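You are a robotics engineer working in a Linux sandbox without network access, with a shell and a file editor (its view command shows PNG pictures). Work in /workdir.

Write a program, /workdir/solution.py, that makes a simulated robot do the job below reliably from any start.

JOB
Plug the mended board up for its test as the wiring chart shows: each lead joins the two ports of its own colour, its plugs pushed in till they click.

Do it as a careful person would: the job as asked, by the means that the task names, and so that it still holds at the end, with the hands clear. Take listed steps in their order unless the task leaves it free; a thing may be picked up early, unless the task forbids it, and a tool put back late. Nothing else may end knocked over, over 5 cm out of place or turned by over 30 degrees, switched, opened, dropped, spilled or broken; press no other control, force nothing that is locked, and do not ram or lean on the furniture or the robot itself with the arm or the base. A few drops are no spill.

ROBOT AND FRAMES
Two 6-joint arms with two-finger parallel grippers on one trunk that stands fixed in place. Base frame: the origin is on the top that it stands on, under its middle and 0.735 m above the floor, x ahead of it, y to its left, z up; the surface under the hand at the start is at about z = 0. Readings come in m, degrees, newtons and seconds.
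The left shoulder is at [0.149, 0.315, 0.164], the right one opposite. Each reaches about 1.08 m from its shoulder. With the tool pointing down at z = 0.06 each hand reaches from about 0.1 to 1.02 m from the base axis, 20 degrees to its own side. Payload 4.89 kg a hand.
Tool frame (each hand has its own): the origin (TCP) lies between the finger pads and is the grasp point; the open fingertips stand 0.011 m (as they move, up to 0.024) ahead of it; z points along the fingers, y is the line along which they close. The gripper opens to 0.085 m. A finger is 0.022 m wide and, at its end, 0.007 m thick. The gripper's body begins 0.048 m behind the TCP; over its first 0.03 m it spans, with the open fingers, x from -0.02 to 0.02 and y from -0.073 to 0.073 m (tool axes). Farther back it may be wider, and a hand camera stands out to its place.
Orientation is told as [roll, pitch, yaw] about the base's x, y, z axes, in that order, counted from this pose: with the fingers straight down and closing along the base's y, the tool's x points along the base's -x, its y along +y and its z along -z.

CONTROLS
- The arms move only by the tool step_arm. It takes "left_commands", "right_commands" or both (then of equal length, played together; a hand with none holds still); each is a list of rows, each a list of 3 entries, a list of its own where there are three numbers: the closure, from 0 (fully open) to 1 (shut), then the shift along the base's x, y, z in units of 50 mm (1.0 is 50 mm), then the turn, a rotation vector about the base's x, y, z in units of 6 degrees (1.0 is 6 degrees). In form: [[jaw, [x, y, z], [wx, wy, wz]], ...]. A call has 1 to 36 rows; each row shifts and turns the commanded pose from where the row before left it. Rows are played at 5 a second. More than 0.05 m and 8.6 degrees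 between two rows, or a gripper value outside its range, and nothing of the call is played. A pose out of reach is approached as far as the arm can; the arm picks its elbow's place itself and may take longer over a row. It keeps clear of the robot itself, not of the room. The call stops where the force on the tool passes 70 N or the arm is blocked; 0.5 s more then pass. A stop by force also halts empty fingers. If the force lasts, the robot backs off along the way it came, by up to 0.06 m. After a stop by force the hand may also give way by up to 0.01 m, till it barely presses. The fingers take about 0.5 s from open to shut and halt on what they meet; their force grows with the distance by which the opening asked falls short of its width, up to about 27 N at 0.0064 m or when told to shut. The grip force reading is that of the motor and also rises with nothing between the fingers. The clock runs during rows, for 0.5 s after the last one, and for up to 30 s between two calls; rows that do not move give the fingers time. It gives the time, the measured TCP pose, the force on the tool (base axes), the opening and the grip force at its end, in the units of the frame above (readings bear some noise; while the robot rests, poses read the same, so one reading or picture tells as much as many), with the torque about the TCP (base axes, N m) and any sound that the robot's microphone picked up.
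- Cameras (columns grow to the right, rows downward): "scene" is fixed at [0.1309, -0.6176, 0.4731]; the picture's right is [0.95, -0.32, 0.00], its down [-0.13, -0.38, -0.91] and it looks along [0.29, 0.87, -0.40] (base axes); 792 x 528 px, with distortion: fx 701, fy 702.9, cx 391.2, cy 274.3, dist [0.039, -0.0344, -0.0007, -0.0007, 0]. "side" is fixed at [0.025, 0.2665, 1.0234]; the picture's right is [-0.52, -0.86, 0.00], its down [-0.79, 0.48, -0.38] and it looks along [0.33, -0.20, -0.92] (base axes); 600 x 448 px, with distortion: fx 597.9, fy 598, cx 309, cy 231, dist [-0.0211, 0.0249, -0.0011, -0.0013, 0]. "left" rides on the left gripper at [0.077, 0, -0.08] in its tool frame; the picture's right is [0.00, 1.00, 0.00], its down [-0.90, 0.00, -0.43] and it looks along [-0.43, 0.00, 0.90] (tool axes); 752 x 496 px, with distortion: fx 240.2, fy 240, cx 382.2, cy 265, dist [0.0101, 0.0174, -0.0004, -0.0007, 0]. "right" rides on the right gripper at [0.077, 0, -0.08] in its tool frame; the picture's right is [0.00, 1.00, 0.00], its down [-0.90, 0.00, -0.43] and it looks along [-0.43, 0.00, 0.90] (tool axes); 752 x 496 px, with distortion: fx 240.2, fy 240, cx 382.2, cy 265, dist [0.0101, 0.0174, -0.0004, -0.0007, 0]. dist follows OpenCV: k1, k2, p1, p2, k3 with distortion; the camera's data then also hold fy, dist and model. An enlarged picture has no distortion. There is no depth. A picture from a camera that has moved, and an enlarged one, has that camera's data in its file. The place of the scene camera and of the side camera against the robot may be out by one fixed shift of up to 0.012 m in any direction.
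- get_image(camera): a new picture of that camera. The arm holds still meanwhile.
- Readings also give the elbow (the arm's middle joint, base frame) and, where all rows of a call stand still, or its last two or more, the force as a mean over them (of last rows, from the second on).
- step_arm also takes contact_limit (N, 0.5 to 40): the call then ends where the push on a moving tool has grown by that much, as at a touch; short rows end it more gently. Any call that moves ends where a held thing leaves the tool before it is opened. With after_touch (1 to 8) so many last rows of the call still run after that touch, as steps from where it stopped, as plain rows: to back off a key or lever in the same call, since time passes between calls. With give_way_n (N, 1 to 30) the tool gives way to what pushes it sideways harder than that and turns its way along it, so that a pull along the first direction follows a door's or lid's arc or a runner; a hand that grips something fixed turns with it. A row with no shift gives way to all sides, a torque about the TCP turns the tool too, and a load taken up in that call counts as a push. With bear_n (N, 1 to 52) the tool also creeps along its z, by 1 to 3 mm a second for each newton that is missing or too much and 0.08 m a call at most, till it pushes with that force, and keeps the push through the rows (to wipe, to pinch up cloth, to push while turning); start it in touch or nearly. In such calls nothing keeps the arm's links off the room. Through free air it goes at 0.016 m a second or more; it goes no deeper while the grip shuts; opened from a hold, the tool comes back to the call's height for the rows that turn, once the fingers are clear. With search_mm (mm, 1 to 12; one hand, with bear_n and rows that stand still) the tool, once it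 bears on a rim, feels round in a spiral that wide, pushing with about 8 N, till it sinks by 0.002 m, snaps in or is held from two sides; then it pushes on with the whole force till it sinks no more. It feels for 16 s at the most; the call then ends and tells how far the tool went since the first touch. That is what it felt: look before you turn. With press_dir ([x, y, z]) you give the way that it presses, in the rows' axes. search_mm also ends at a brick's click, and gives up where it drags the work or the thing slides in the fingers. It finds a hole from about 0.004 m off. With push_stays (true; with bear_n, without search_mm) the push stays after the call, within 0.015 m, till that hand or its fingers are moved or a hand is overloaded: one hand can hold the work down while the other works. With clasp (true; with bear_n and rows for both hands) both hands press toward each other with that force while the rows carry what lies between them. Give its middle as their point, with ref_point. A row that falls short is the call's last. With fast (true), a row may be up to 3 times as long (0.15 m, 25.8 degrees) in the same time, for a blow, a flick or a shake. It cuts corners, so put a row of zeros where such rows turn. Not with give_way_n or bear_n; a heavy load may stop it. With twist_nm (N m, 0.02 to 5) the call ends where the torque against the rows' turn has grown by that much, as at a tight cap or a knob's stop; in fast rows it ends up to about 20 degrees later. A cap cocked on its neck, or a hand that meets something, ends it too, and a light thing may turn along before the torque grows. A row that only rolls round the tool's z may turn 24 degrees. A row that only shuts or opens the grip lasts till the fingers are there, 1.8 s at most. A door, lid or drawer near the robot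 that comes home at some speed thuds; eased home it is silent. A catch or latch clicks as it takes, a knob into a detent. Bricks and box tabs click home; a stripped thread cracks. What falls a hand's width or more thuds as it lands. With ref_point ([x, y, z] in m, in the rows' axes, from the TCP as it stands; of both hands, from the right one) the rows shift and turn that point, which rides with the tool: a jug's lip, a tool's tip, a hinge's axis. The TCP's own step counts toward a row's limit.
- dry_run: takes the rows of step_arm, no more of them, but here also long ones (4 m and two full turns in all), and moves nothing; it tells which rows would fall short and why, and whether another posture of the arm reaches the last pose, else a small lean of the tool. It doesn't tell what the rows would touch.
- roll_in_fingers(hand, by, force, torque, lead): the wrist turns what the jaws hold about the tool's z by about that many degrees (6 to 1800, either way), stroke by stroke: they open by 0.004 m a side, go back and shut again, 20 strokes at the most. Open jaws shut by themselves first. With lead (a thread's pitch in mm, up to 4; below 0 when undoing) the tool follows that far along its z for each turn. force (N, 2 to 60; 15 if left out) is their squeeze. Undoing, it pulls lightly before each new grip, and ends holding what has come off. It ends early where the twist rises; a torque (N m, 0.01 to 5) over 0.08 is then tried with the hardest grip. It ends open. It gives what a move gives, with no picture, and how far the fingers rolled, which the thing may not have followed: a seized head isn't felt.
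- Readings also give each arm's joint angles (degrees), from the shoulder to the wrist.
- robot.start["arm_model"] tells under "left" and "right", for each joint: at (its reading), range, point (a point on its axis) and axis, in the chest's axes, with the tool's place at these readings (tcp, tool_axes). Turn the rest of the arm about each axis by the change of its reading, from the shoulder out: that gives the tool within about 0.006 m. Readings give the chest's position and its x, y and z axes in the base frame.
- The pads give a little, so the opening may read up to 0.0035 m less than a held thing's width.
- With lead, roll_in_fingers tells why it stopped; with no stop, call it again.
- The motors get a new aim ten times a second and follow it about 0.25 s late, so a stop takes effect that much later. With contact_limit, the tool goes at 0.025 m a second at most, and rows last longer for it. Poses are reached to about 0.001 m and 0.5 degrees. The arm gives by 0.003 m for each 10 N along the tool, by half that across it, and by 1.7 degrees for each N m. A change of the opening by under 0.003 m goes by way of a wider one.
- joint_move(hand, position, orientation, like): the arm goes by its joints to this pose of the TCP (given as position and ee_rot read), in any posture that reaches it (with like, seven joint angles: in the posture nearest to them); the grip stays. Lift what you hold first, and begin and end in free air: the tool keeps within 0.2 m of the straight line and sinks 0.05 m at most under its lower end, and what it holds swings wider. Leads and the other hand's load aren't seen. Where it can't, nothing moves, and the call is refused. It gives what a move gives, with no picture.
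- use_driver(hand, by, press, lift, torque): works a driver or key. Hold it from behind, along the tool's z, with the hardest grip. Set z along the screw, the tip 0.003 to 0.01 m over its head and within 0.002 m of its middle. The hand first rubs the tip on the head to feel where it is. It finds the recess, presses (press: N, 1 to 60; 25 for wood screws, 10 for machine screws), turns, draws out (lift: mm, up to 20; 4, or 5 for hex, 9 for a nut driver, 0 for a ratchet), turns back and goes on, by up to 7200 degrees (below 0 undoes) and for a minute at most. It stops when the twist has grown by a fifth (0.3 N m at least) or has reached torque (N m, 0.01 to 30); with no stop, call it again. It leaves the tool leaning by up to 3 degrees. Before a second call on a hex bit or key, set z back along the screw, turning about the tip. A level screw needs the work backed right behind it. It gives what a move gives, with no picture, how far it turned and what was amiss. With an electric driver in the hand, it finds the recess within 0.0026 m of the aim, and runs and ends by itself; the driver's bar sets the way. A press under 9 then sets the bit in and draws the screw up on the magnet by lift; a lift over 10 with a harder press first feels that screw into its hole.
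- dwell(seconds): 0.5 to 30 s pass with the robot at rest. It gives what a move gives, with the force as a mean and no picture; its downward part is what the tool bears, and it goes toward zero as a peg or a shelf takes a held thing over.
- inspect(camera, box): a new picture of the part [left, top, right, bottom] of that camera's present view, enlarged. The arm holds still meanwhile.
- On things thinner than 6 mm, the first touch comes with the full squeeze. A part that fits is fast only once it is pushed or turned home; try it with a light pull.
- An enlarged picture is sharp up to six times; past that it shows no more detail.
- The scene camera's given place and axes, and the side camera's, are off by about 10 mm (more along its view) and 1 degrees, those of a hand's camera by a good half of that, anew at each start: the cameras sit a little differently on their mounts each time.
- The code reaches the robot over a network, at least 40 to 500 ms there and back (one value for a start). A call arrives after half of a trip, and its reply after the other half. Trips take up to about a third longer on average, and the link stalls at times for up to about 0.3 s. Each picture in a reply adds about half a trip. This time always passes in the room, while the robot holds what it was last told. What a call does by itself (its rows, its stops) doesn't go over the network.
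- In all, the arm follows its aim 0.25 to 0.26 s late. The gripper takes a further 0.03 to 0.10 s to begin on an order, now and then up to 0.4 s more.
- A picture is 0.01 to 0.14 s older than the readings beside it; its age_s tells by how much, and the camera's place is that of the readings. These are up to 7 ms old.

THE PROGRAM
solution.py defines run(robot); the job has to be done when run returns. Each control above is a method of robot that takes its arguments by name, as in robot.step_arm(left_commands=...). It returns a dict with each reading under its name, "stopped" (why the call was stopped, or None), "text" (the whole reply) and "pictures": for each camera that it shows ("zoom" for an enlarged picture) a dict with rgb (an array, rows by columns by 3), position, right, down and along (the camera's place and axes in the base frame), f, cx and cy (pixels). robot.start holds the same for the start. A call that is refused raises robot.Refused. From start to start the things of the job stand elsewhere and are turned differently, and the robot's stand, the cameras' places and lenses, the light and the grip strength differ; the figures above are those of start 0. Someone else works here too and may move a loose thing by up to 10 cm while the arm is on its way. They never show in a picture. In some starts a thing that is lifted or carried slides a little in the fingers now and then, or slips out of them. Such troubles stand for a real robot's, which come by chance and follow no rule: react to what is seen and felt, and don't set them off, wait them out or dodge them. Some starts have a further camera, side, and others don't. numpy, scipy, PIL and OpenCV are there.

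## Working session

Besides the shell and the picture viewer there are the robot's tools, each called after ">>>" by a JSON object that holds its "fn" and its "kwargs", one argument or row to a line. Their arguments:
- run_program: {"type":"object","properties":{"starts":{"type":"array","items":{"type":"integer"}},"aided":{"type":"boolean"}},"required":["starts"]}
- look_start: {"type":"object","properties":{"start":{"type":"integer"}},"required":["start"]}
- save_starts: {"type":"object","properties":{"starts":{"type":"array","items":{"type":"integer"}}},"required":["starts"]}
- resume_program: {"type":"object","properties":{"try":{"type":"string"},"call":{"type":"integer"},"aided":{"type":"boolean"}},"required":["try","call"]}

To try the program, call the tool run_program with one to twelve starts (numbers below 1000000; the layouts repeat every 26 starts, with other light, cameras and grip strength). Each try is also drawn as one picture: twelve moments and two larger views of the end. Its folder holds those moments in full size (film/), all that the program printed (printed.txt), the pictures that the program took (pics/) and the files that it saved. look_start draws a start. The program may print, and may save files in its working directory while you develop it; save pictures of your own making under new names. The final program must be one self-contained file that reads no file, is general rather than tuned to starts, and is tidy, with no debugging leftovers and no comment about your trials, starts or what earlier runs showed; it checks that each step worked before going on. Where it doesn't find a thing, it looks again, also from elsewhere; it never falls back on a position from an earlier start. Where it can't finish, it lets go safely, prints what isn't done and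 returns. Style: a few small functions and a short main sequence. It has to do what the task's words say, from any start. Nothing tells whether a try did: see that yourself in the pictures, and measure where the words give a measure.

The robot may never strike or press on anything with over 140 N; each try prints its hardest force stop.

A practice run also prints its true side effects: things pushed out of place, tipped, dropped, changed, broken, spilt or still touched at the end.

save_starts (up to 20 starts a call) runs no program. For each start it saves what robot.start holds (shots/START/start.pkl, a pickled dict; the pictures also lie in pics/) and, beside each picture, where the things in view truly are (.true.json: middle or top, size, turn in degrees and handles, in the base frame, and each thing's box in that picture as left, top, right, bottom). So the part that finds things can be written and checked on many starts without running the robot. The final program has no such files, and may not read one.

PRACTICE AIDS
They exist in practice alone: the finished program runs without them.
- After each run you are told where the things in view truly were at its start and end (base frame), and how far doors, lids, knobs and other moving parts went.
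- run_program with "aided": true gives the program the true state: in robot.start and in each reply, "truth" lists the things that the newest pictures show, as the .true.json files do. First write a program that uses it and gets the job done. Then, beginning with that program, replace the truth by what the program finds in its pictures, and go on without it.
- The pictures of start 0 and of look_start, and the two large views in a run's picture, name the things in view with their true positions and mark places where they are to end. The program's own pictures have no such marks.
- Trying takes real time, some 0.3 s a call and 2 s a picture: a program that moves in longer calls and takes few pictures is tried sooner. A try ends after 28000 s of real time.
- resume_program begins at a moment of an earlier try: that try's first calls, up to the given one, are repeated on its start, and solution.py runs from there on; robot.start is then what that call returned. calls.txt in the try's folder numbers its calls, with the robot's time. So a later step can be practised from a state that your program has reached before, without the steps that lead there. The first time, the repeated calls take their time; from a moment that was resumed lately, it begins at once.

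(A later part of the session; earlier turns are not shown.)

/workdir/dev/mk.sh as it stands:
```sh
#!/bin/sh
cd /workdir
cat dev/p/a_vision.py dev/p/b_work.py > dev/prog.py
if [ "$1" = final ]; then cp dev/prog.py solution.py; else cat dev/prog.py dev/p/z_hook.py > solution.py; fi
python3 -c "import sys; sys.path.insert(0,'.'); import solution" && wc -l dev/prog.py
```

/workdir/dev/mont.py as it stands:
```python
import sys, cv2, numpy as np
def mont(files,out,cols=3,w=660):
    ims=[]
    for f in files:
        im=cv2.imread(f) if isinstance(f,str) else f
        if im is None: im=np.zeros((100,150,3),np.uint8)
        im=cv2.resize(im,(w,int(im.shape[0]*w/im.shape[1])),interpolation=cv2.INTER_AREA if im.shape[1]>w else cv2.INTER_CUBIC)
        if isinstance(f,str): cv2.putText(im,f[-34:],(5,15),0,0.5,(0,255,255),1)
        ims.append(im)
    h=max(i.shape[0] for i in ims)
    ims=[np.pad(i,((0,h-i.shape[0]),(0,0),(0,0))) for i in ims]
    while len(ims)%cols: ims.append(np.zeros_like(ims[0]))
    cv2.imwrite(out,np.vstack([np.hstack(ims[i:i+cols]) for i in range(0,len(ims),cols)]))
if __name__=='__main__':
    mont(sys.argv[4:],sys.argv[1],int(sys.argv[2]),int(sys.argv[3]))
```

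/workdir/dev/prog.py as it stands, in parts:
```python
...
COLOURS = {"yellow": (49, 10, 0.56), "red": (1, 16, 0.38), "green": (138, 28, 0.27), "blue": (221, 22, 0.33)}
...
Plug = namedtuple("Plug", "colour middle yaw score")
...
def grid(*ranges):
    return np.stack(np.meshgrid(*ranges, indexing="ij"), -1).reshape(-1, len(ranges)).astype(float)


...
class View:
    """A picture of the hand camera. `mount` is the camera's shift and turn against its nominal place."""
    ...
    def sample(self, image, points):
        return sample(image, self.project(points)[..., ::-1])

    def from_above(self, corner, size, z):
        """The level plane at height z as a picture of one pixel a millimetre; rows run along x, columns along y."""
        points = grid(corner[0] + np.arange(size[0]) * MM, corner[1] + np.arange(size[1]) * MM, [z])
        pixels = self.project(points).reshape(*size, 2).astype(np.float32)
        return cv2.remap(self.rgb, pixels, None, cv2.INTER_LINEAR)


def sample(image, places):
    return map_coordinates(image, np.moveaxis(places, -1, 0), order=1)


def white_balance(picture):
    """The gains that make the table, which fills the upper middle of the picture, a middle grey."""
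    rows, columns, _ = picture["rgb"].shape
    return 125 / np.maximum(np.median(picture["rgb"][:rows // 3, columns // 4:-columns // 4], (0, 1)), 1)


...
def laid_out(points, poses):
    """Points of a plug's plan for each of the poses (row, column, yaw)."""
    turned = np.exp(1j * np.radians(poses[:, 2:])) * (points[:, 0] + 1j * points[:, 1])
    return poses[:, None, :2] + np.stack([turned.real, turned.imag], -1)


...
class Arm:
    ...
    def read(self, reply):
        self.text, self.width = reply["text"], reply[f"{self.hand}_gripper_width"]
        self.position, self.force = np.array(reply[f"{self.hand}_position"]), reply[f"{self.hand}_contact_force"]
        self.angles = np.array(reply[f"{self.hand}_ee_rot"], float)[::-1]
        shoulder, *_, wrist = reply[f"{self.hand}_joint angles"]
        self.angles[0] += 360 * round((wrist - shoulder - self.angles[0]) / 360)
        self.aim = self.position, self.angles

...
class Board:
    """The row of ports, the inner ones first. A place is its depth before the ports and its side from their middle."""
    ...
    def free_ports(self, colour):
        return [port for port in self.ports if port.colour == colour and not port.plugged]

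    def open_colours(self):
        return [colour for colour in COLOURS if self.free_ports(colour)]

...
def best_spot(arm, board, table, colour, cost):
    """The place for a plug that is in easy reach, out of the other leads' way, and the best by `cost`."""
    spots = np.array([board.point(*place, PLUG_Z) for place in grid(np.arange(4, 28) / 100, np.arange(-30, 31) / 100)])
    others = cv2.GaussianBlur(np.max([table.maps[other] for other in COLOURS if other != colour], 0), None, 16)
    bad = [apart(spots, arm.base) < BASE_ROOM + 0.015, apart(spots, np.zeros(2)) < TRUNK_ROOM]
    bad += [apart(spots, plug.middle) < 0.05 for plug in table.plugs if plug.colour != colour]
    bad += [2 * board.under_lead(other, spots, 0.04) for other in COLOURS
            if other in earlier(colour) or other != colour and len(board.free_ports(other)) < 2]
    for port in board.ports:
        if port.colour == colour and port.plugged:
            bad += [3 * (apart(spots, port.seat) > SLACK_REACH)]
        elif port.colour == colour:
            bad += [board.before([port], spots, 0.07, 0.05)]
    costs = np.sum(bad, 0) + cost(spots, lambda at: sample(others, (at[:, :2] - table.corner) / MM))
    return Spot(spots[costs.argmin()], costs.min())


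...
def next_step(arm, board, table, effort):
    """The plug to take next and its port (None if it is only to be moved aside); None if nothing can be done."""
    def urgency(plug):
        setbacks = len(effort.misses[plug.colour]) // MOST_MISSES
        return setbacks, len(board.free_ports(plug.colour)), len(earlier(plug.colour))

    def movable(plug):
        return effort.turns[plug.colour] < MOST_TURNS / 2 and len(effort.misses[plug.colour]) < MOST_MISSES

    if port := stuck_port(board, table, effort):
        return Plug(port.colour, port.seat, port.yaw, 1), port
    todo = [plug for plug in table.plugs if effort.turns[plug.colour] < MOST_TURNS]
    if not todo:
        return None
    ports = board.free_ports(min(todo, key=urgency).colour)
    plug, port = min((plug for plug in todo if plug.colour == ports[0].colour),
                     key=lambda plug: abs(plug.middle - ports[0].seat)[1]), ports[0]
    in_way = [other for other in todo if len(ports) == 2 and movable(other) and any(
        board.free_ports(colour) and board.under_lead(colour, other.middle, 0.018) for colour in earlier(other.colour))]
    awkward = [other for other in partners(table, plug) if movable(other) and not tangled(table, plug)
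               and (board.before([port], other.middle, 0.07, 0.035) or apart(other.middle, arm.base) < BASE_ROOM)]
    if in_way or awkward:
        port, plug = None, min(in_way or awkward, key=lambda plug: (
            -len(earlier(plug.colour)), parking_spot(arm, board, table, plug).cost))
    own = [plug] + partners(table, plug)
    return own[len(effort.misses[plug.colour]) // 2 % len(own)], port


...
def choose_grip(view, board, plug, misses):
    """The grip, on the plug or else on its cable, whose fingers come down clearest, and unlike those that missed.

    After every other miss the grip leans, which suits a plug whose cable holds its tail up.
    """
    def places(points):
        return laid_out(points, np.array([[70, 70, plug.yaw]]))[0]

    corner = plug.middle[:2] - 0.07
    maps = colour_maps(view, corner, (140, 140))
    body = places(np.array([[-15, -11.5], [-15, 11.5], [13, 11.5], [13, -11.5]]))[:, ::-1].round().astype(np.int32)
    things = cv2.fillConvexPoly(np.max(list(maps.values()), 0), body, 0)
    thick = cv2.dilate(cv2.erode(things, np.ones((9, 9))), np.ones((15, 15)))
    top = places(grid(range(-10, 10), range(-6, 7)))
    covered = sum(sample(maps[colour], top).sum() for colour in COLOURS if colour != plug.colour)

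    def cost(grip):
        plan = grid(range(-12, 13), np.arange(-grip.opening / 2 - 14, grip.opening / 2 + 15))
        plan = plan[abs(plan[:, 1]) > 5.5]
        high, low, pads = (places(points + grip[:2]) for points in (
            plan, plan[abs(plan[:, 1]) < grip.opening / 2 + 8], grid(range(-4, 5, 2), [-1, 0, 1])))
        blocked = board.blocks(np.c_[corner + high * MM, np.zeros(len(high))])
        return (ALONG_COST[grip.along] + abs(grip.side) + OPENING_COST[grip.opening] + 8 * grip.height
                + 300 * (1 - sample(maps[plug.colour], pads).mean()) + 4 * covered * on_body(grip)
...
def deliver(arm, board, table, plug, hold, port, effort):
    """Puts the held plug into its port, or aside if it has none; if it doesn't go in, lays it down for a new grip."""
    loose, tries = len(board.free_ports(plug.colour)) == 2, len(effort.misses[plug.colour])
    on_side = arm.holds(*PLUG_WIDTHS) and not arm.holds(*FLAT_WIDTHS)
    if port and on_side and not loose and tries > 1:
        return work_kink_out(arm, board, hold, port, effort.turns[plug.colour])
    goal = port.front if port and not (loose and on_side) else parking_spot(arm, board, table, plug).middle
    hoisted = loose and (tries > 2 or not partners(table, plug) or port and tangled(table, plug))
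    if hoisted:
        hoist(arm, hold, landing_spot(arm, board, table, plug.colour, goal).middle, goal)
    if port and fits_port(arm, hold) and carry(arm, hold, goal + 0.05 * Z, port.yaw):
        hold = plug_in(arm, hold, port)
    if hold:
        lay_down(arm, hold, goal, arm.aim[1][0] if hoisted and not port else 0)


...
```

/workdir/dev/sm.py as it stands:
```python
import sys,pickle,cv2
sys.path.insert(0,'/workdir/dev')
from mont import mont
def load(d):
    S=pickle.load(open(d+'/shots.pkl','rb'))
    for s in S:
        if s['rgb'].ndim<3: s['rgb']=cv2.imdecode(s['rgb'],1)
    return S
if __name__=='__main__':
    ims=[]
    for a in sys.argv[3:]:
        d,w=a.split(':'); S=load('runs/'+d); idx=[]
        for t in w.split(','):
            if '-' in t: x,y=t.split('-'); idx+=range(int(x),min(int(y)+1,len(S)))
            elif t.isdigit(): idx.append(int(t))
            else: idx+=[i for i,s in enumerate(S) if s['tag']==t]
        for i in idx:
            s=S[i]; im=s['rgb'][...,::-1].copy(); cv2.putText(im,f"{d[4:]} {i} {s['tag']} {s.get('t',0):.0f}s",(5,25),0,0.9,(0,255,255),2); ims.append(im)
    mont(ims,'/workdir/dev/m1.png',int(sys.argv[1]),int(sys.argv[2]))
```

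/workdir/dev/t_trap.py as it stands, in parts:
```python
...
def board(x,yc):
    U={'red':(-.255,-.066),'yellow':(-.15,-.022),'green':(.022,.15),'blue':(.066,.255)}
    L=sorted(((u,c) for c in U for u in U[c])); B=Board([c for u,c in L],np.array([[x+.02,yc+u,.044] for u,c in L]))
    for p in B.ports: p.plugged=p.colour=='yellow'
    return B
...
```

View /workdir/dev/m1.png

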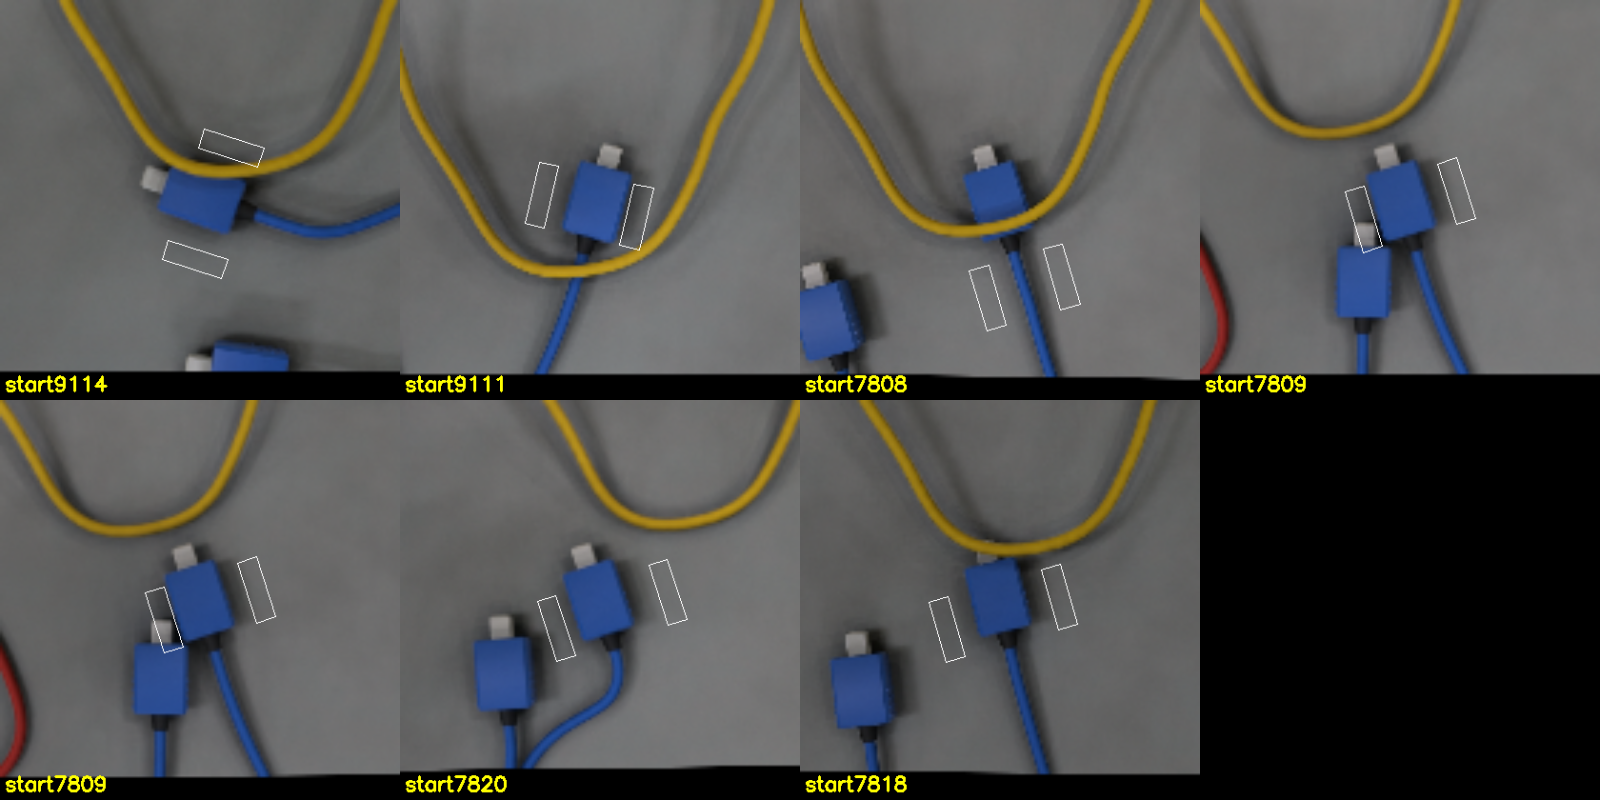

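```bash
cd /workdir; cp dev/solution_v8.py /tmp/old.py; python3 - <<'EOF'
s=open('/workdir/dev/p/b_work.py').read()
old="""    top = places(grid(range(-10, 10), range(-6, 7)))
    covered = sum(sample(maps[colour], top).sum() for colour in COLOURS if colour != plug.colour)
"""
assert old in s
s=s.replace(old,"""    top, near = places(grid(range(-10, 10), range(-6, 7))), places(grid(range(-30, 8), range(-13, 14)))
    covered = sum(sample(maps[colour], near if board.loose(plug.colour) and not board.free_ports(colour) else top).sum()
                  for colour in COLOURS if colour != plug.colour)
""")
old="""    def open_colours(self):
"""
s=s.replace(old,"""    def loose(self, colour):
        return len(self.free_ports(colour)) == 2

"""+old)
open('/workdir/dev/p/b_work.py','w').write(s)
EOF
cat dev/p/a_vision.py dev/p/b_work.py > dev/prog.py; python3 dev/t_trap.py
cat > dev/t_grip3.py <<'EOF'
import sys,pickle,cv2,glob,re,os; sys.path[:0]=['/workdir/dev','/tmp']
import numpy as np, old, prog as new
from sm import load
from mont import mont
from multiprocessing import Pool
COL={c[0]:c for c in new.COLOURS}
def one(d):
    out=[]; n=0
    if not os.path.exists(d+'/ports.pkl') or not os.path.exists(d+'/log.txt'): return 0,out
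    S=load(d); P=sorted(pickle.load(open(d+'/ports.pkl','rb')),key=lambda p:p[1][1])
    B=new.Board([p[0] for p in P],np.array([p[1]+[.021,0,0] for p in P])); port=None; L=open(d+'/log.txt').readlines()
    for i,l in enumerate(L):
        if m:=re.match(r'  shot (\d+) take',l): shot=int(m[1])
        elif l.startswith('next_step') and (m:=re.search(r'-> \[(.*?)\]',l)): port=min(B.ports,key=lambda p:abs(p.seat[1]-float(m[1].split()[1])))
        elif l.startswith('plug_in') and ' OK' in l and port: port.plugged=True
        elif m:=re.match(r'plug_stands_out t=\S+ \w+ (\S+) seat \[(.*?)\]',l): min(B.ports,key=lambda p:abs(p.seat[1]-float(m[2].split()[1]))).plugged=m[1]!='None'
        elif m:=re.match(r'choose_grip t=\S+ (\w)\((\S+?),(\S+?),(\S+?)\|',l):
            p=new.Plug(COL[m[1]],np.array([float(m[2]),float(m[3]),.006]),float(m[4]),1)
            if not B.loose(p.colour) or len(B.open_colours())==4: continue
            s=S[shot]; v=new.View(s,s['mount'],new.white_balance(S[0])); n+=1
            a,g=old.choose_grip(v,B,p,[]),new.choose_grip(v,B,p,[])
            if tuple(a)!=tuple(g):
                rest=''.join(L[i:]).split('survey')[0]
                top=cv2.resize(v.from_above(p.middle[:2]-.07,(140,140),.004),None,fx=3,fy=3).clip(0,255).astype(np.uint8)
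                for gg,col in ((a,(255,255,255)),(g,(255,0,255))):
                  for sg in (-1,1):
                    q=new.laid_out(np.array([[-11,sg*gg.opening/2],[11,sg*gg.opening/2],[11,sg*(gg.opening/2+7)],[-11,sg*(gg.opening/2+7)]])+gg[:2],np.array([[70,70,p.yaw]]))[0]
                    cv2.polylines(top,[(q[:,::-1]*3).round().astype(np.int32)],True,col,1)
                top=top[::-1,::-1,::-1].copy(); cv2.putText(top,f"{d[5:]} {shot} {'POP' if 'pop' in rest else ''}",(5,410),0,0.7,(0,255,255),2)
                out.append((f"{d[5:]} {shot} {p.colour} {tuple(a)[:4]} {tuple(g)[:4]} {'POP' if 'pop' in rest else ''}",top))
            elif 'pop' in ''.join(L[i:]).split('survey')[0]: out.append((f'{d[5:]} {shot} {p.colour} unchanged {tuple(a)[:4]} POP',None))
    return n,out
if __name__=='__main__':
    R=Pool(4).map(one,sorted(sum((glob.glob(f'runs/{a}*') for a in sys.argv[1:]),[])))
    O=sum((o for n,o in R),[]); print(*[t for t,_ in O],sum(n for n,o in R),sep='\n')
    mont([im for _,im in O if im is not None][:24],'/workdir/dev/m1.png',6,300)
EOF
time python3 dev/t_grip3.py 028 029 030 031 032 039 043 044 045 046
```

```text
048_start9114 [0.21925 0.10475 0.006  ] 72 Grip(along=-32, side=0, height=0, opening=20, lean=0)
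047_start9111 [0.24825 0.12725 0.006  ] -13 Grip(along=-42, side=2, height=0, opening=20, lean=0)
046_start7808 [0.234 0.076 0.006] 16 Grip(along=-32, side=0, height=0, opening=20, lean=0)
044_start7809 [0.253 0.111 0.006] 17 Grip(along=-3, side=-3, height=0, opening=27, lean=0)
044_start7809 [0.252 0.11  0.006] 18 Grip(along=-3, side=-3, height=0, opening=27, lean=0)
044_start7820 [0.199 0.11  0.006] 18 Grip(along=-5, side=-3, height=0, opening=34, lean=0)
046_start7818 [0.258 0.089 0.006] 16 Grip(along=-5, side=0, height=0, opening=34, lean=0)
030_start108 28 green unchanged (-5, 3, 0, 34) POP
045_start7807 30 blue (-5, 3, 4, 27) (-42, 7, 0, 20) 
045_start7807 32 blue (-5, 0, 4, 34) (-42, 0, 0, 20) 
045_start7822 45 yellow (-3, 0, 0, 34) (-32, -1, 0, 20) POP
045_start7822 59 red (-5, 3, 4, 34) (-32, -1, 0, 20) 
431
real	2m0.418s
user	3m52.181s
sys	0m2.706s
```

View /workdir/dev/m1.png

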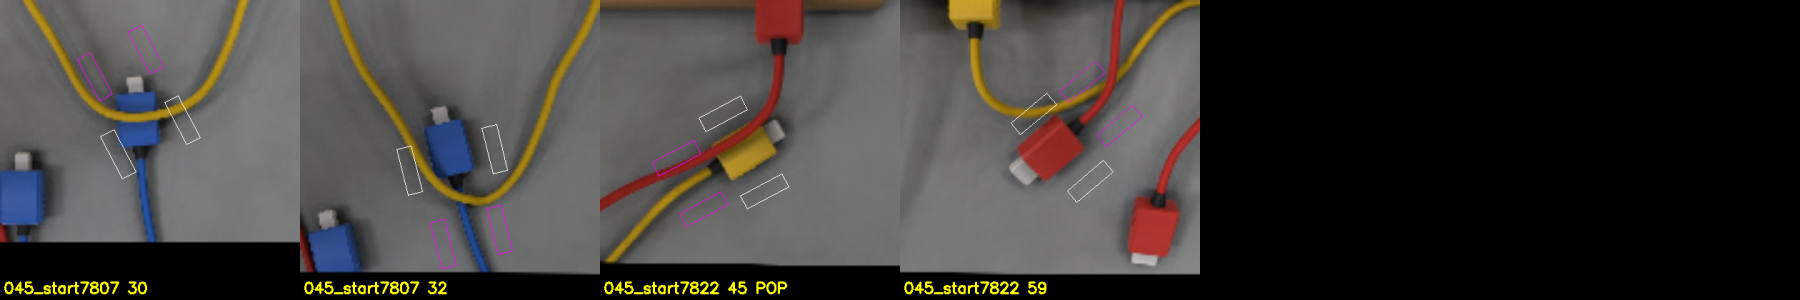

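```bash
cd /workdir; python3 - <<'EOF'
s=open('/workdir/dev/p/b_work.py').read()
def rep(a,b):
    global s
    assert s.count(a)==1,a
    s=s.replace(a,b)
rep("""    def loose(self, colour):
        return""","""    def loose(self, colour):
        \"\"\"Whether neither plug of this lead is in a port.\"\"\"
        return""")
rep("other != colour and len(board.free_ports(other)) < 2]","other != colour and not board.loose(other)]")
rep("loose, tries = len(board.free_ports(plug.colour)) == 2, len(","loose, tries = board.loose(plug.colour), len(")
rep("if len(ports) == 2 and movable(other) and any(","if board.loose(plug.colour) and movable(other) and any(")
rep("""    After every other miss the grip leans, which suits a plug whose cable holds its tail up.
""","""    A plug under another lead is drawn out by its cable. After every other miss the grip leans, which suits a plug
    whose cable holds its tail up.
""")
open('/workdir/dev/p/b_work.py','w').write(s)
EOF
dev/mk.sh; awk 'length>120' dev/prog.py | wc -l; diff dev/p/b_work_v8.py dev/p/b_work.py
```

```text
867 dev/prog.py
0
144a145,148
>     def loose(self, colour):
>         """Whether neither plug of this lead is in a port."""
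>         return len(self.free_ports(colour)) == 2
> 
234c238
<             if other in earlier(colour) or other != colour and len(board.free_ports(other)) < 2]
---
>             if other in earlier(colour) or other != colour and not board.loose(other)]
296c300
<     in_way = [other for other in todo if len(ports) == 2 and movable(other) and any(
---
>     in_way = [other for other in todo if board.loose(plug.colour) and movable(other) and any(
316c320,321
<     After every other miss the grip leans, which suits a plug whose cable holds its tail up.
---
>     A plug under another lead is drawn out by its cable. After every other miss the grip leans, which suits a plug
>     whose cable holds its tail up.
326,327c331,333
<     top = places(grid(range(-10, 10), range(-6, 7)))
<     covered = sum(sample(maps[colour], top).sum() for colour in COLOURS if colour != plug.colour)
---
>     top, near = places(grid(range(-10, 10), range(-6, 7))), places(grid(range(-30, 8), range(-13, 14)))
>     covered = sum(sample(maps[colour], near if board.loose(plug.colour) and not board.free_ports(colour) else top).sum()
>                   for colour in COLOURS if colour != plug.colour)
480c486
<     loose, tries = len(board.free_ports(plug.colour)) == 2, len(effort.misses[plug.colour])
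---
>     loose, tries = board.loose(plug.colour), len(effort.misses[plug.colour])
```

>>> {"fn": "run_program", "kwargs": {
  "starts": [9111,9114,9137,9140,9163,9166,9189,9192]
}}

```text
start 9111: the program ran to its end; ended at 370 s after 235 calls; force stops 0; side effects: none; picture: runs/050_start9111/film.png
truly, at the start (base frame, m): blue lead middle [0.247, 0.133, 0.003]; blue plug middle [0.347, 0.125, 0.006], turned -109.0 degrees; blue plug middle [0.33, 0.076, 0.006], turned -109.0 degrees; green lead middle [0.254, 0.462, 0.003]; green plug middle [0.355, 0.461, 0.006], turned -106.0 degrees; green plug middle [0.341, 0.411, 0.006], turned -106.0 degrees; yellow lead middle [0.125, 0.096, 0.003]; yellow plug middle [0.223, 0.07, 0.006], turned -120.0 degrees; yellow plug middle [0.196, 0.025, 0.006], turned -120.0 degrees; red lead middle [0.179, 0.255, 0.003]; red plug middle [0.28, 0.267, 0.006], turned -98.0 degrees; red plug middle [0.272, 0.216, 0.006], turned -98.0 degrees; wiring chart middle [0.596, 0.247, 0.133], turned -90.0 degrees; new copper stator middle [0.41, 0.765, 0.019], turned -90.0 degrees; red scrap tray middle [0.32, 0.645, 0.014], turned -90.0 degrees; blower motor leaflet middle [0.584, 0.93, 0.133], turned -90.0 degrees
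truly, at the end (base frame, m): blue lead middle [0.304, 0.381, 0.03]; blue plug middle [0.379, 0.286, 0.032], turned -90.0 degrees; blue plug middle [0.379, 0.475, 0.032], turned -90.0 degrees; green lead middle [0.286, 0.306, 0.016]; green plug middle [0.379, 0.37, 0.032], turned -90.0 degrees; green plug middle [0.379, 0.242, 0.032], turned -90.0 degrees; yellow lead middle [0.286, 0.134, 0.016]; yellow plug middle [0.379, 0.198, 0.032], turned -90.0 degrees; yellow plug middle [0.379, 0.07, 0.032], turned -90.0 degrees; red lead middle [0.306, 0.059, 0.03]; red plug middle [0.379, -0.035, 0.032], turned -90.0 degrees; red plug middle [0.379, 0.154, 0.032], turned -90.0 degrees; wiring chart middle [0.596, 0.247, 0.133], turned -90.0 degrees; power board leaflet middle [0.549, -0.44, 0.133], turned -90.0 degrees; white block capacitor middle [0.325, -0.27, 0.018], turned -90.0 degrees; finned heat sink middle [0.215, -0.255, 0.02], turned -90.0 degrees
All four leads are plugged in.

start 9114: the program ran to its end; ended at 389 s after 228 calls; force stops 0; side effects: none; picture: runs/050_start9114/film.png
truly, at the start (base frame, m): blue lead middle [0.207, 0.002, 0.004]; blue plug middle [0.271, 0.071, 0.006], turned -62.0 degrees; blue plug middle [0.313, 0.03, 0.006], turned -68.0 degrees; green lead middle [0.25, 0.407, 0.003]; green plug middle [0.342, 0.448, 0.006], turned -81.0 degrees; green plug middle [0.35, 0.397, 0.006], turned -81.0 degrees; yellow lead middle [0.181, -0.026, 0.003]; yellow plug middle [0.283, -0.036, 0.007], turned -108.0 degrees; yellow plug middle [0.264, -0.083, 0.006], turned -110.0 degrees; red lead middle [0.193, 0.267, 0.003]; red plug middle [0.294, 0.277, 0.006], turned -99.0 degrees; red plug middle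 [0.285, 0.226, 0.006], turned -99.0 degrees; red scrap tray middle [0.32, 0.595, 0.014], turned -90.0 degrees; wiring chart middle [0.593, 0.17, 0.133], turned -90.0 degrees; new copper stator middle [0.41, 0.715, 0.019], turned -90.0 degrees; burnt stator middle [0.235, 0.715, 0.019], turned -90.0 degrees
truly, at the end (base frame, m): blue lead middle [0.316, 0.338, 0.023]; blue plug middle [0.379, 0.425, 0.032], turned -90.0 degrees; blue plug middle [0.379, 0.236, 0.033], turned -90.0 degrees; green lead middle [0.286, 0.257, 0.017]; green plug middle [0.379, 0.32, 0.032], turned -90.0 degrees; green plug middle [0.379, 0.192, 0.032], turned -90.0 degrees; yellow lead middle [0.286, 0.086, 0.015]; yellow plug middle [0.379, 0.148, 0.032], turned -90.0 degrees; yellow plug middle [0.379, 0.02, 0.032], turned -90.0 degrees; red lead middle [0.306, 0.01, 0.03]; red plug middle [0.379, -0.085, 0.032], turned -90.0 degrees; red plug middle [0.379, 0.104, 0.032], turned -89.0 degrees; wiring chart middle [0.593, 0.17, 0.133], turned -90.0 degrees; white block capacitor middle [0.325, -0.32, 0.018], turned -90.0 degrees; power board leaflet middle [0.549, -0.49, 0.133], turned -90.0 degrees; blue relay middle [0.325, -0.25, 0.014], turned -90.0 degrees
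All four leads are plugged in.

start 9137: the program ran to its end; ended at 381 s after 224 calls; force stops 0; side effects: none; picture: runs/050_start9137/film.png
truly, at the start (base frame, m): blue lead middle [0.247, 0.133, 0.003]; blue plug middle [0.347, 0.125, 0.006], turned -109.0 degrees; blue plug middle [0.33, 0.076, 0.006], turned -109.0 degrees; green lead middle [0.254, 0.462, 0.003]; green plug middle [0.355, 0.461, 0.006], turned -106.0 degrees; green plug middle [0.341, 0.411, 0.006], turned -106.0 degrees; yellow lead middle [0.125, 0.096, 0.003]; yellow plug middle [0.223, 0.07, 0.006], turned -120.0 degrees; yellow plug middle [0.196, 0.025, 0.006], turned -120.0 degrees; red lead middle [0.179, 0.255, 0.003]; red plug middle [0.28, 0.267, 0.006], turned -98.0 degrees; red plug middle [0.272, 0.216, 0.006], turned -98.0 degrees; new copper stator middle [0.41, 0.765, 0.019], turned -90.0 degrees; red scrap tray middle [0.32, 0.645, 0.014], turned -90.0 degrees; wiring chart middle [0.596, 0.247, 0.133], turned -90.0 degrees; blower motor leaflet middle [0.584, 0.93, 0.133], turned -90.0 degrees
truly, at the end (base frame, m): blue lead middle [0.304, 0.381, 0.03]; blue plug middle [0.379, 0.286, 0.032], turned -90.0 degrees; blue plug middle [0.379, 0.475, 0.032], turned -90.0 degrees; green lead middle [0.286, 0.305, 0.016]; green plug middle [0.379, 0.37, 0.032], turned -90.0 degrees; green plug middle [0.379, 0.242, 0.032], turned -90.0 degrees; yellow lead middle [0.287, 0.136, 0.015]; yellow plug middle [0.379, 0.198, 0.032], turned -90.0 degrees; yellow plug middle [0.379, 0.07, 0.032], turned -90.0 degrees; red lead middle [0.305, 0.06, 0.03]; red plug middle [0.379, -0.035, 0.032], turned -90.0 degrees; red plug middle [0.379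, 0.154, 0.032], turned -90.0 degrees; wiring chart middle [0.596, 0.247, 0.133], turned -90.0 degrees; power board leaflet middle [0.549, -0.44, 0.133], turned -90.0 degrees; white block capacitor middle [0.325, -0.27, 0.018], turned -90.0 degrees; finned heat sink middle [0.215, -0.255, 0.02], turned -90.0 degrees
All four leads are plugged in.

start 9140: the program ran to its end; ended at 376 s after 228 calls; force stops 0; side effects: none; picture: runs/050_start9140/film.png
truly, at the start (base frame, m): blue lead middle [0.207, 0.002, 0.004]; blue plug middle [0.271, 0.071, 0.006], turned -62.0 degrees; blue plug middle [0.313, 0.03, 0.006], turned -68.0 degrees; green lead middle [0.25, 0.407, 0.003]; green plug middle [0.342, 0.448, 0.006], turned -81.0 degrees; green plug middle [0.35, 0.397, 0.006], turned -81.0 degrees; yellow lead middle [0.181, -0.026, 0.003]; yellow plug middle [0.283, -0.036, 0.007], turned -108.0 degrees; yellow plug middle [0.264, -0.083, 0.006], turned -110.0 degrees; red lead middle [0.193, 0.267, 0.003]; red plug middle [0.294, 0.277, 0.006], turned -99.0 degrees; red plug middle [0.285, 0.226, 0.006], turned -99.0 degrees; wiring chart middle [0.593, 0.17, 0.133], turned -90.0 degrees; red scrap tray middle [0.32, 0.595, 0.014], turned -90.0 degrees; new copper stator middle [0.41, 0.715, 0.019], turned -90.0 degrees; burnt stator middle [0.235, 0.715, 0.019], turned -90.0 degrees
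truly, at the end (base frame, m): blue lead middle [0.316, 0.337, 0.022]; blue plug middle [0.379, 0.425, 0.032], turned -90.0 degrees; blue plug middle [0.379, 0.236, 0.033], turned -90.0 degrees; green lead middle [0.286, 0.257, 0.017]; green plug middle [0.379, 0.32, 0.032], turned -90.0 degrees; green plug middle [0.379, 0.192, 0.032], turned -90.0 degrees; yellow lead middle [0.287, 0.086, 0.014]; yellow plug middle [0.379, 0.148, 0.032], turned -90.0 degrees; yellow plug middle [0.379, 0.02, 0.032], turned -90.0 degrees; red lead middle [0.306, 0.01, 0.028]; red plug middle [0.379, -0.085, 0.032], turned -90.0 degrees; red plug middle [0.379, 0.104, 0.032], turned -89.0 degrees; wiring chart middle [0.593, 0.17, 0.133], turned -90.0 degrees; white block capacitor middle [0.325, -0.32, 0.018], turned -90.0 degrees; power board leaflet middle [0.549, -0.49, 0.133], turned -90.0 degrees; finned heat sink middle [0.215, -0.305, 0.02], turned -90.0 degrees
All four leads are plugged in.

start 9163: the program ran to its end; ended at 513 s after 286 calls; force stops 0; side effects: none; picture: runs/050_start9163/film.png
truly, at the start (base frame, m): blue lead middle [0.247, 0.133, 0.003]; blue plug middle [0.347, 0.125, 0.006], turned -109.0 degrees; blue plug middle [0.33, 0.076, 0.006], turned -109.0 degrees; green lead middle [0.254, 0.462, 0.003]; green plug middle [0.355, 0.461, 0.006], turned -106.0 degrees; green plug middle [0.341, 0.411, 0.006], turned -106.0 degrees; yellow lead middle [0.125, 0.096, 0.003]; yellow plug middle [0.223, 0.07, 0.006], turned -120.0 degrees; yellow plug middle [0.196, 0.025, 0.006], turned -120.0 degrees; red lead middle [0.179, 0.255, 0.003]; red plug middle [0.28, 0.267, 0.006], turned -98.0 degrees; red plug middle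 [0.272, 0.216, 0.006], turned -98.0 degrees; wiring chart middle [0.596, 0.247, 0.133], turned -90.0 degrees; red scrap tray middle [0.32, 0.645, 0.014], turned -90.0 degrees; new copper stator middle [0.41, 0.765, 0.019], turned -90.0 degrees; burnt stator middle [0.235, 0.765, 0.019], turned -90.0 degrees
truly, at the end (base frame, m): blue lead middle [0.303, 0.382, 0.03]; blue plug middle [0.379, 0.286, 0.032], turned -90.0 degrees; blue plug middle [0.379, 0.475, 0.032], turned -90.0 degrees; green lead middle [0.286, 0.306, 0.016]; green plug middle [0.379, 0.37, 0.032], turned -90.0 degrees; green plug middle [0.379, 0.242, 0.032], turned -90.0 degrees; yellow lead middle [0.376, 0.104, 0.02]; yellow plug middle [0.379, 0.07, 0.032], turned -90.0 degrees; yellow plug middle [0.379, 0.198, 0.032], turned -90.0 degrees; red lead middle [0.307, 0.059, 0.025]; red plug middle [0.379, -0.035, 0.032], turned -90.0 degrees; red plug middle [0.379, 0.154, 0.032], turned -89.0 degrees; wiring chart middle [0.596, 0.247, 0.133], turned -90.0 degrees; power board leaflet middle [0.549, -0.44, 0.133], turned -90.0 degrees; white block capacitor middle [0.325, -0.27, 0.018], turned -90.0 degrees; finned heat sink middle [0.215, -0.255, 0.02], turned -90.0 degrees
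All four leads are plugged in.

start 9166: the program ran to its end; ended at 368 s after 228 calls; force stops 0; side effects: none; picture: runs/050_start9166/film.png
truly, at the start (base frame, m): blue lead middle [0.207, 0.002, 0.004]; blue plug middle [0.271, 0.071, 0.006], turned -62.0 degrees; blue plug middle [0.313, 0.03, 0.006], turned -68.0 degrees; green lead middle [0.25, 0.407, 0.003]; green plug middle [0.342, 0.448, 0.006], turned -81.0 degrees; green plug middle [0.35, 0.397, 0.006], turned -81.0 degrees; yellow lead middle [0.181, -0.026, 0.003]; yellow plug middle [0.283, -0.036, 0.007], turned -108.0 degrees; yellow plug middle [0.264, -0.083, 0.006], turned -110.0 degrees; red lead middle [0.193, 0.267, 0.003]; red plug middle [0.294, 0.277, 0.006], turned -99.0 degrees; red plug middle [0.285, 0.226, 0.006], turned -99.0 degrees; wiring chart middle [0.593, 0.17, 0.133], turned -90.0 degrees; new copper stator middle [0.41, 0.715, 0.019], turned -90.0 degrees; red scrap tray middle [0.32, 0.595, 0.014], turned -90.0 degrees; blower motor leaflet middle [0.584, 0.88, 0.133], turned -90.0 degrees
truly, at the end (base frame, m): blue lead middle [0.316, 0.337, 0.022]; blue plug middle [0.379, 0.425, 0.032], turned -90.0 degrees; blue plug middle [0.379, 0.236, 0.032], turned -90.0 degrees; green lead middle [0.286, 0.257, 0.016]; green plug middle [0.379, 0.32, 0.032], turned -90.0 degrees; green plug middle [0.379, 0.192, 0.032], turned -90.0 degrees; yellow lead middle [0.286, 0.086, 0.015]; yellow plug middle [0.379, 0.148, 0.032], turned -90.0 degrees; yellow plug middle [0.379, 0.02, 0.032], turned -90.0 degrees; red lead middle [0.306, 0.01, 0.03]; red plug middle [0.379, -0.085, 0.032], turned -90.0 degrees; red plug middle [0.379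, 0.104, 0.032], turned -89.0 degrees; wiring chart middle [0.593, 0.17, 0.133], turned -90.0 degrees; white block capacitor middle [0.325, -0.32, 0.018], turned -90.0 degrees; power board leaflet middle [0.549, -0.49, 0.133], turned -90.0 degrees; blue relay middle [0.325, -0.25, 0.014], turned -90.0 degrees
All four leads are plugged in.

start 9189: the program ran to its end; ended at 368 s after 233 calls; force stops 0; side effects: none; picture: runs/050_start9189/film.png
truly, at the start (base frame, m): blue lead middle [0.247, 0.133, 0.003]; blue plug middle [0.347, 0.125, 0.006], turned -109.0 degrees; blue plug middle [0.33, 0.076, 0.006], turned -109.0 degrees; green lead middle [0.254, 0.462, 0.003]; green plug middle [0.355, 0.461, 0.006], turned -106.0 degrees; green plug middle [0.341, 0.411, 0.006], turned -106.0 degrees; yellow lead middle [0.125, 0.096, 0.003]; yellow plug middle [0.223, 0.07, 0.006], turned -120.0 degrees; yellow plug middle [0.196, 0.025, 0.006], turned -120.0 degrees; red lead middle [0.179, 0.255, 0.003]; red plug middle [0.28, 0.267, 0.006], turned -98.0 degrees; red plug middle [0.272, 0.216, 0.006], turned -98.0 degrees; red scrap tray middle [0.32, 0.645, 0.014], turned -90.0 degrees; wiring chart middle [0.596, 0.247, 0.133], turned -90.0 degrees; blue relay middle [0.325, -0.2, 0.014], turned -90.0 degrees; new copper stator middle [0.41, 0.765, 0.019], turned -90.0 degrees
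truly, at the end (base frame, m): blue lead middle [0.305, 0.382, 0.03]; blue plug middle [0.379, 0.286, 0.032], turned -90.0 degrees; blue plug middle [0.379, 0.475, 0.032], turned -90.0 degrees; green lead middle [0.286, 0.306, 0.016]; green plug middle [0.379, 0.37, 0.032], turned -90.0 degrees; green plug middle [0.379, 0.242, 0.032], turned -90.0 degrees; yellow lead middle [0.286, 0.134, 0.016]; yellow plug middle [0.379, 0.198, 0.032], turned -90.0 degrees; yellow plug middle [0.379, 0.07, 0.032], turned -90.0 degrees; red lead middle [0.306, 0.06, 0.029]; red plug middle [0.379, -0.035, 0.032], turned -90.0 degrees; red plug middle [0.379, 0.154, 0.032], turned -90.0 degrees; wiring chart middle [0.596, 0.247, 0.133], turned -90.0 degrees; power board leaflet middle [0.549, -0.44, 0.133], turned -90.0 degrees; white block capacitor middle [0.325, -0.27, 0.018], turned -90.0 degrees; finned heat sink middle [0.215, -0.255, 0.02], turned -90.0 degrees
All four leads are plugged in.

start 9192: the program ran to its end; ended at 437 s after 247 calls; force stops 0; side effects: none; picture: runs/050_start9192/film.png
truly, at the start (base frame, m): blue lead middle [0.207, 0.002, 0.004]; blue plug middle [0.271, 0.071, 0.006], turned -62.0 degrees; blue plug middle [0.313, 0.03, 0.006], turned -68.0 degrees; green lead middle [0.25, 0.407, 0.003]; green plug middle [0.342, 0.448, 0.006], turned -81.0 degrees; green plug middle [0.35, 0.397, 0.006], turned -81.0 degrees; yellow lead middle [0.181, -0.026, 0.003]; yellow plug middle [0.283, -0.036, 0.007], turned -108.0 degrees; yellow plug middle [0.264, -0.083, 0.006], turned -110.0 degrees; red lead middle [0.193, 0.267, 0.003]; red plug middle [0.294, 0.277, 0.006], turned -99.0 degrees; red plug middle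 [0.285, 0.226, 0.006], turned -99.0 degrees; wiring chart middle [0.593, 0.17, 0.133], turned -90.0 degrees; burnt stator middle [0.235, 0.715, 0.019], turned -90.0 degrees; new copper stator middle [0.41, 0.715, 0.019], turned -90.0 degrees; blower motor leaflet middle [0.584, 0.88, 0.133], turned -90.0 degrees
truly, at the end (base frame, m): blue lead middle [0.316, 0.337, 0.02]; blue plug middle [0.379, 0.425, 0.032], turned -90.0 degrees; blue plug middle [0.379, 0.236, 0.032], turned -90.0 degrees; green lead middle [0.286, 0.257, 0.016]; green plug middle [0.379, 0.32, 0.032], turned -90.0 degrees; green plug middle [0.379, 0.192, 0.032], turned -90.0 degrees; yellow lead middle [0.286, 0.086, 0.015]; yellow plug middle [0.379, 0.148, 0.032], turned -90.0 degrees; yellow plug middle [0.379, 0.02, 0.032], turned -90.0 degrees; red lead middle [0.306, 0.01, 0.029]; red plug middle [0.379, -0.085, 0.032], turned -90.0 degrees; red plug middle [0.379, 0.104, 0.032], turned -90.0 degrees; wiring chart middle [0.593, 0.17, 0.133], turned -90.0 degrees; white block capacitor middle [0.325, -0.32, 0.018], turned -90.0 degrees; power board leaflet middle [0.549, -0.49, 0.133], turned -90.0 degrees; blue relay middle [0.325, -0.25, 0.014], turned -90.0 degrees
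All four leads are plugged in.
```

```bash
cd /workdir; python3 dev/sum.py 050 | cut -c1-400; grep -c pop runs/050*/log.txt
```

```text
050_start9111  b!stop b r!stop Y. Y. b(-42,0,20) R. R. G. G. B. B.++++++++
050_start9114  b b!stop Y^. Y. r R. R. G. G. B(-3,0,27)!stop. B[yaw-216].++++++++
050_start9137  b b(-42,0,20)!stop r Y^. Y. R. R. G. G. B. B.++++++++
050_start9140  b b!stop Y^. Y. r R. R. G. G. B(-5,0,27)!stop. B[yaw-211].++++++++
050_start9163  b b(-42,0,20) r!stop Y(-42,0,20)!stop!miss@138 Y(-42,0,20)[lean25]^ b(-32,0,20) b(-5,0,27)!stop Y^. Y[yaw-174]<n10,p10> R. R. G. G. B. B.+++++ -1.5++
050_start9166  b b!stop Y^. Y. r R. R. G. G. B(-3,0,27)!stop. B[yaw-214].++++++++
050_start9189  b b r Y. Y. b(-42,0,20) R. R. G. G. B. B.++++++++
050_start9192  b b!stop Y^. Y. r R. R. G. G. B(-32,0,14) B[lean25]^<n10,p-12> B[yaw-195].++++++++
runs/050_start9111/log.txt:0
runs/050_start9114/log.txt:0
runs/050_start9137/log.txt:0
runs/050_start9140/log.txt:0
runs/050_start9163/log.txt:0
runs/050_start9166/log.txt:0
runs/050_start9189/log.txt:0
runs/050_start9192/log.txt:0
```

```bash
cd /workdir; cp dev/p/b_work.py dev/p/b_work_v9.py; dev/mk.sh final; cp solution.py dev/solution_v9.py; awk 'length>120' solution.py | wc -l; grep -cE "open\(|pickle|truth|development" solution.py; tail -16 solution.py; ls runs | grep -cE "start93[6-8][0-9]$"
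```

```text
867 dev/prog.py
0
0


def run(robot):
    arm = Arm(robot, "left")
    try:
        undone = do_job(arm, Arm(robot, "right"))
    except robot.Refused as refusal:
        if arm.holds():
            arm.lower(arm.position * (X + Y) + (FINGER_LENGTH + 2 * MM) * Z)
        let_go(arm, NARROW_RELEASE)
        print(f"Not done: the leads aren't all plugged in and checked, as the robot refused a call: {refusal}")
        return
    if undone:
        print(f"Not done: these leads aren't plugged in at both ends: {', '.join(undone)}.")
    else:
        print("All four leads are plugged in.")
0
```

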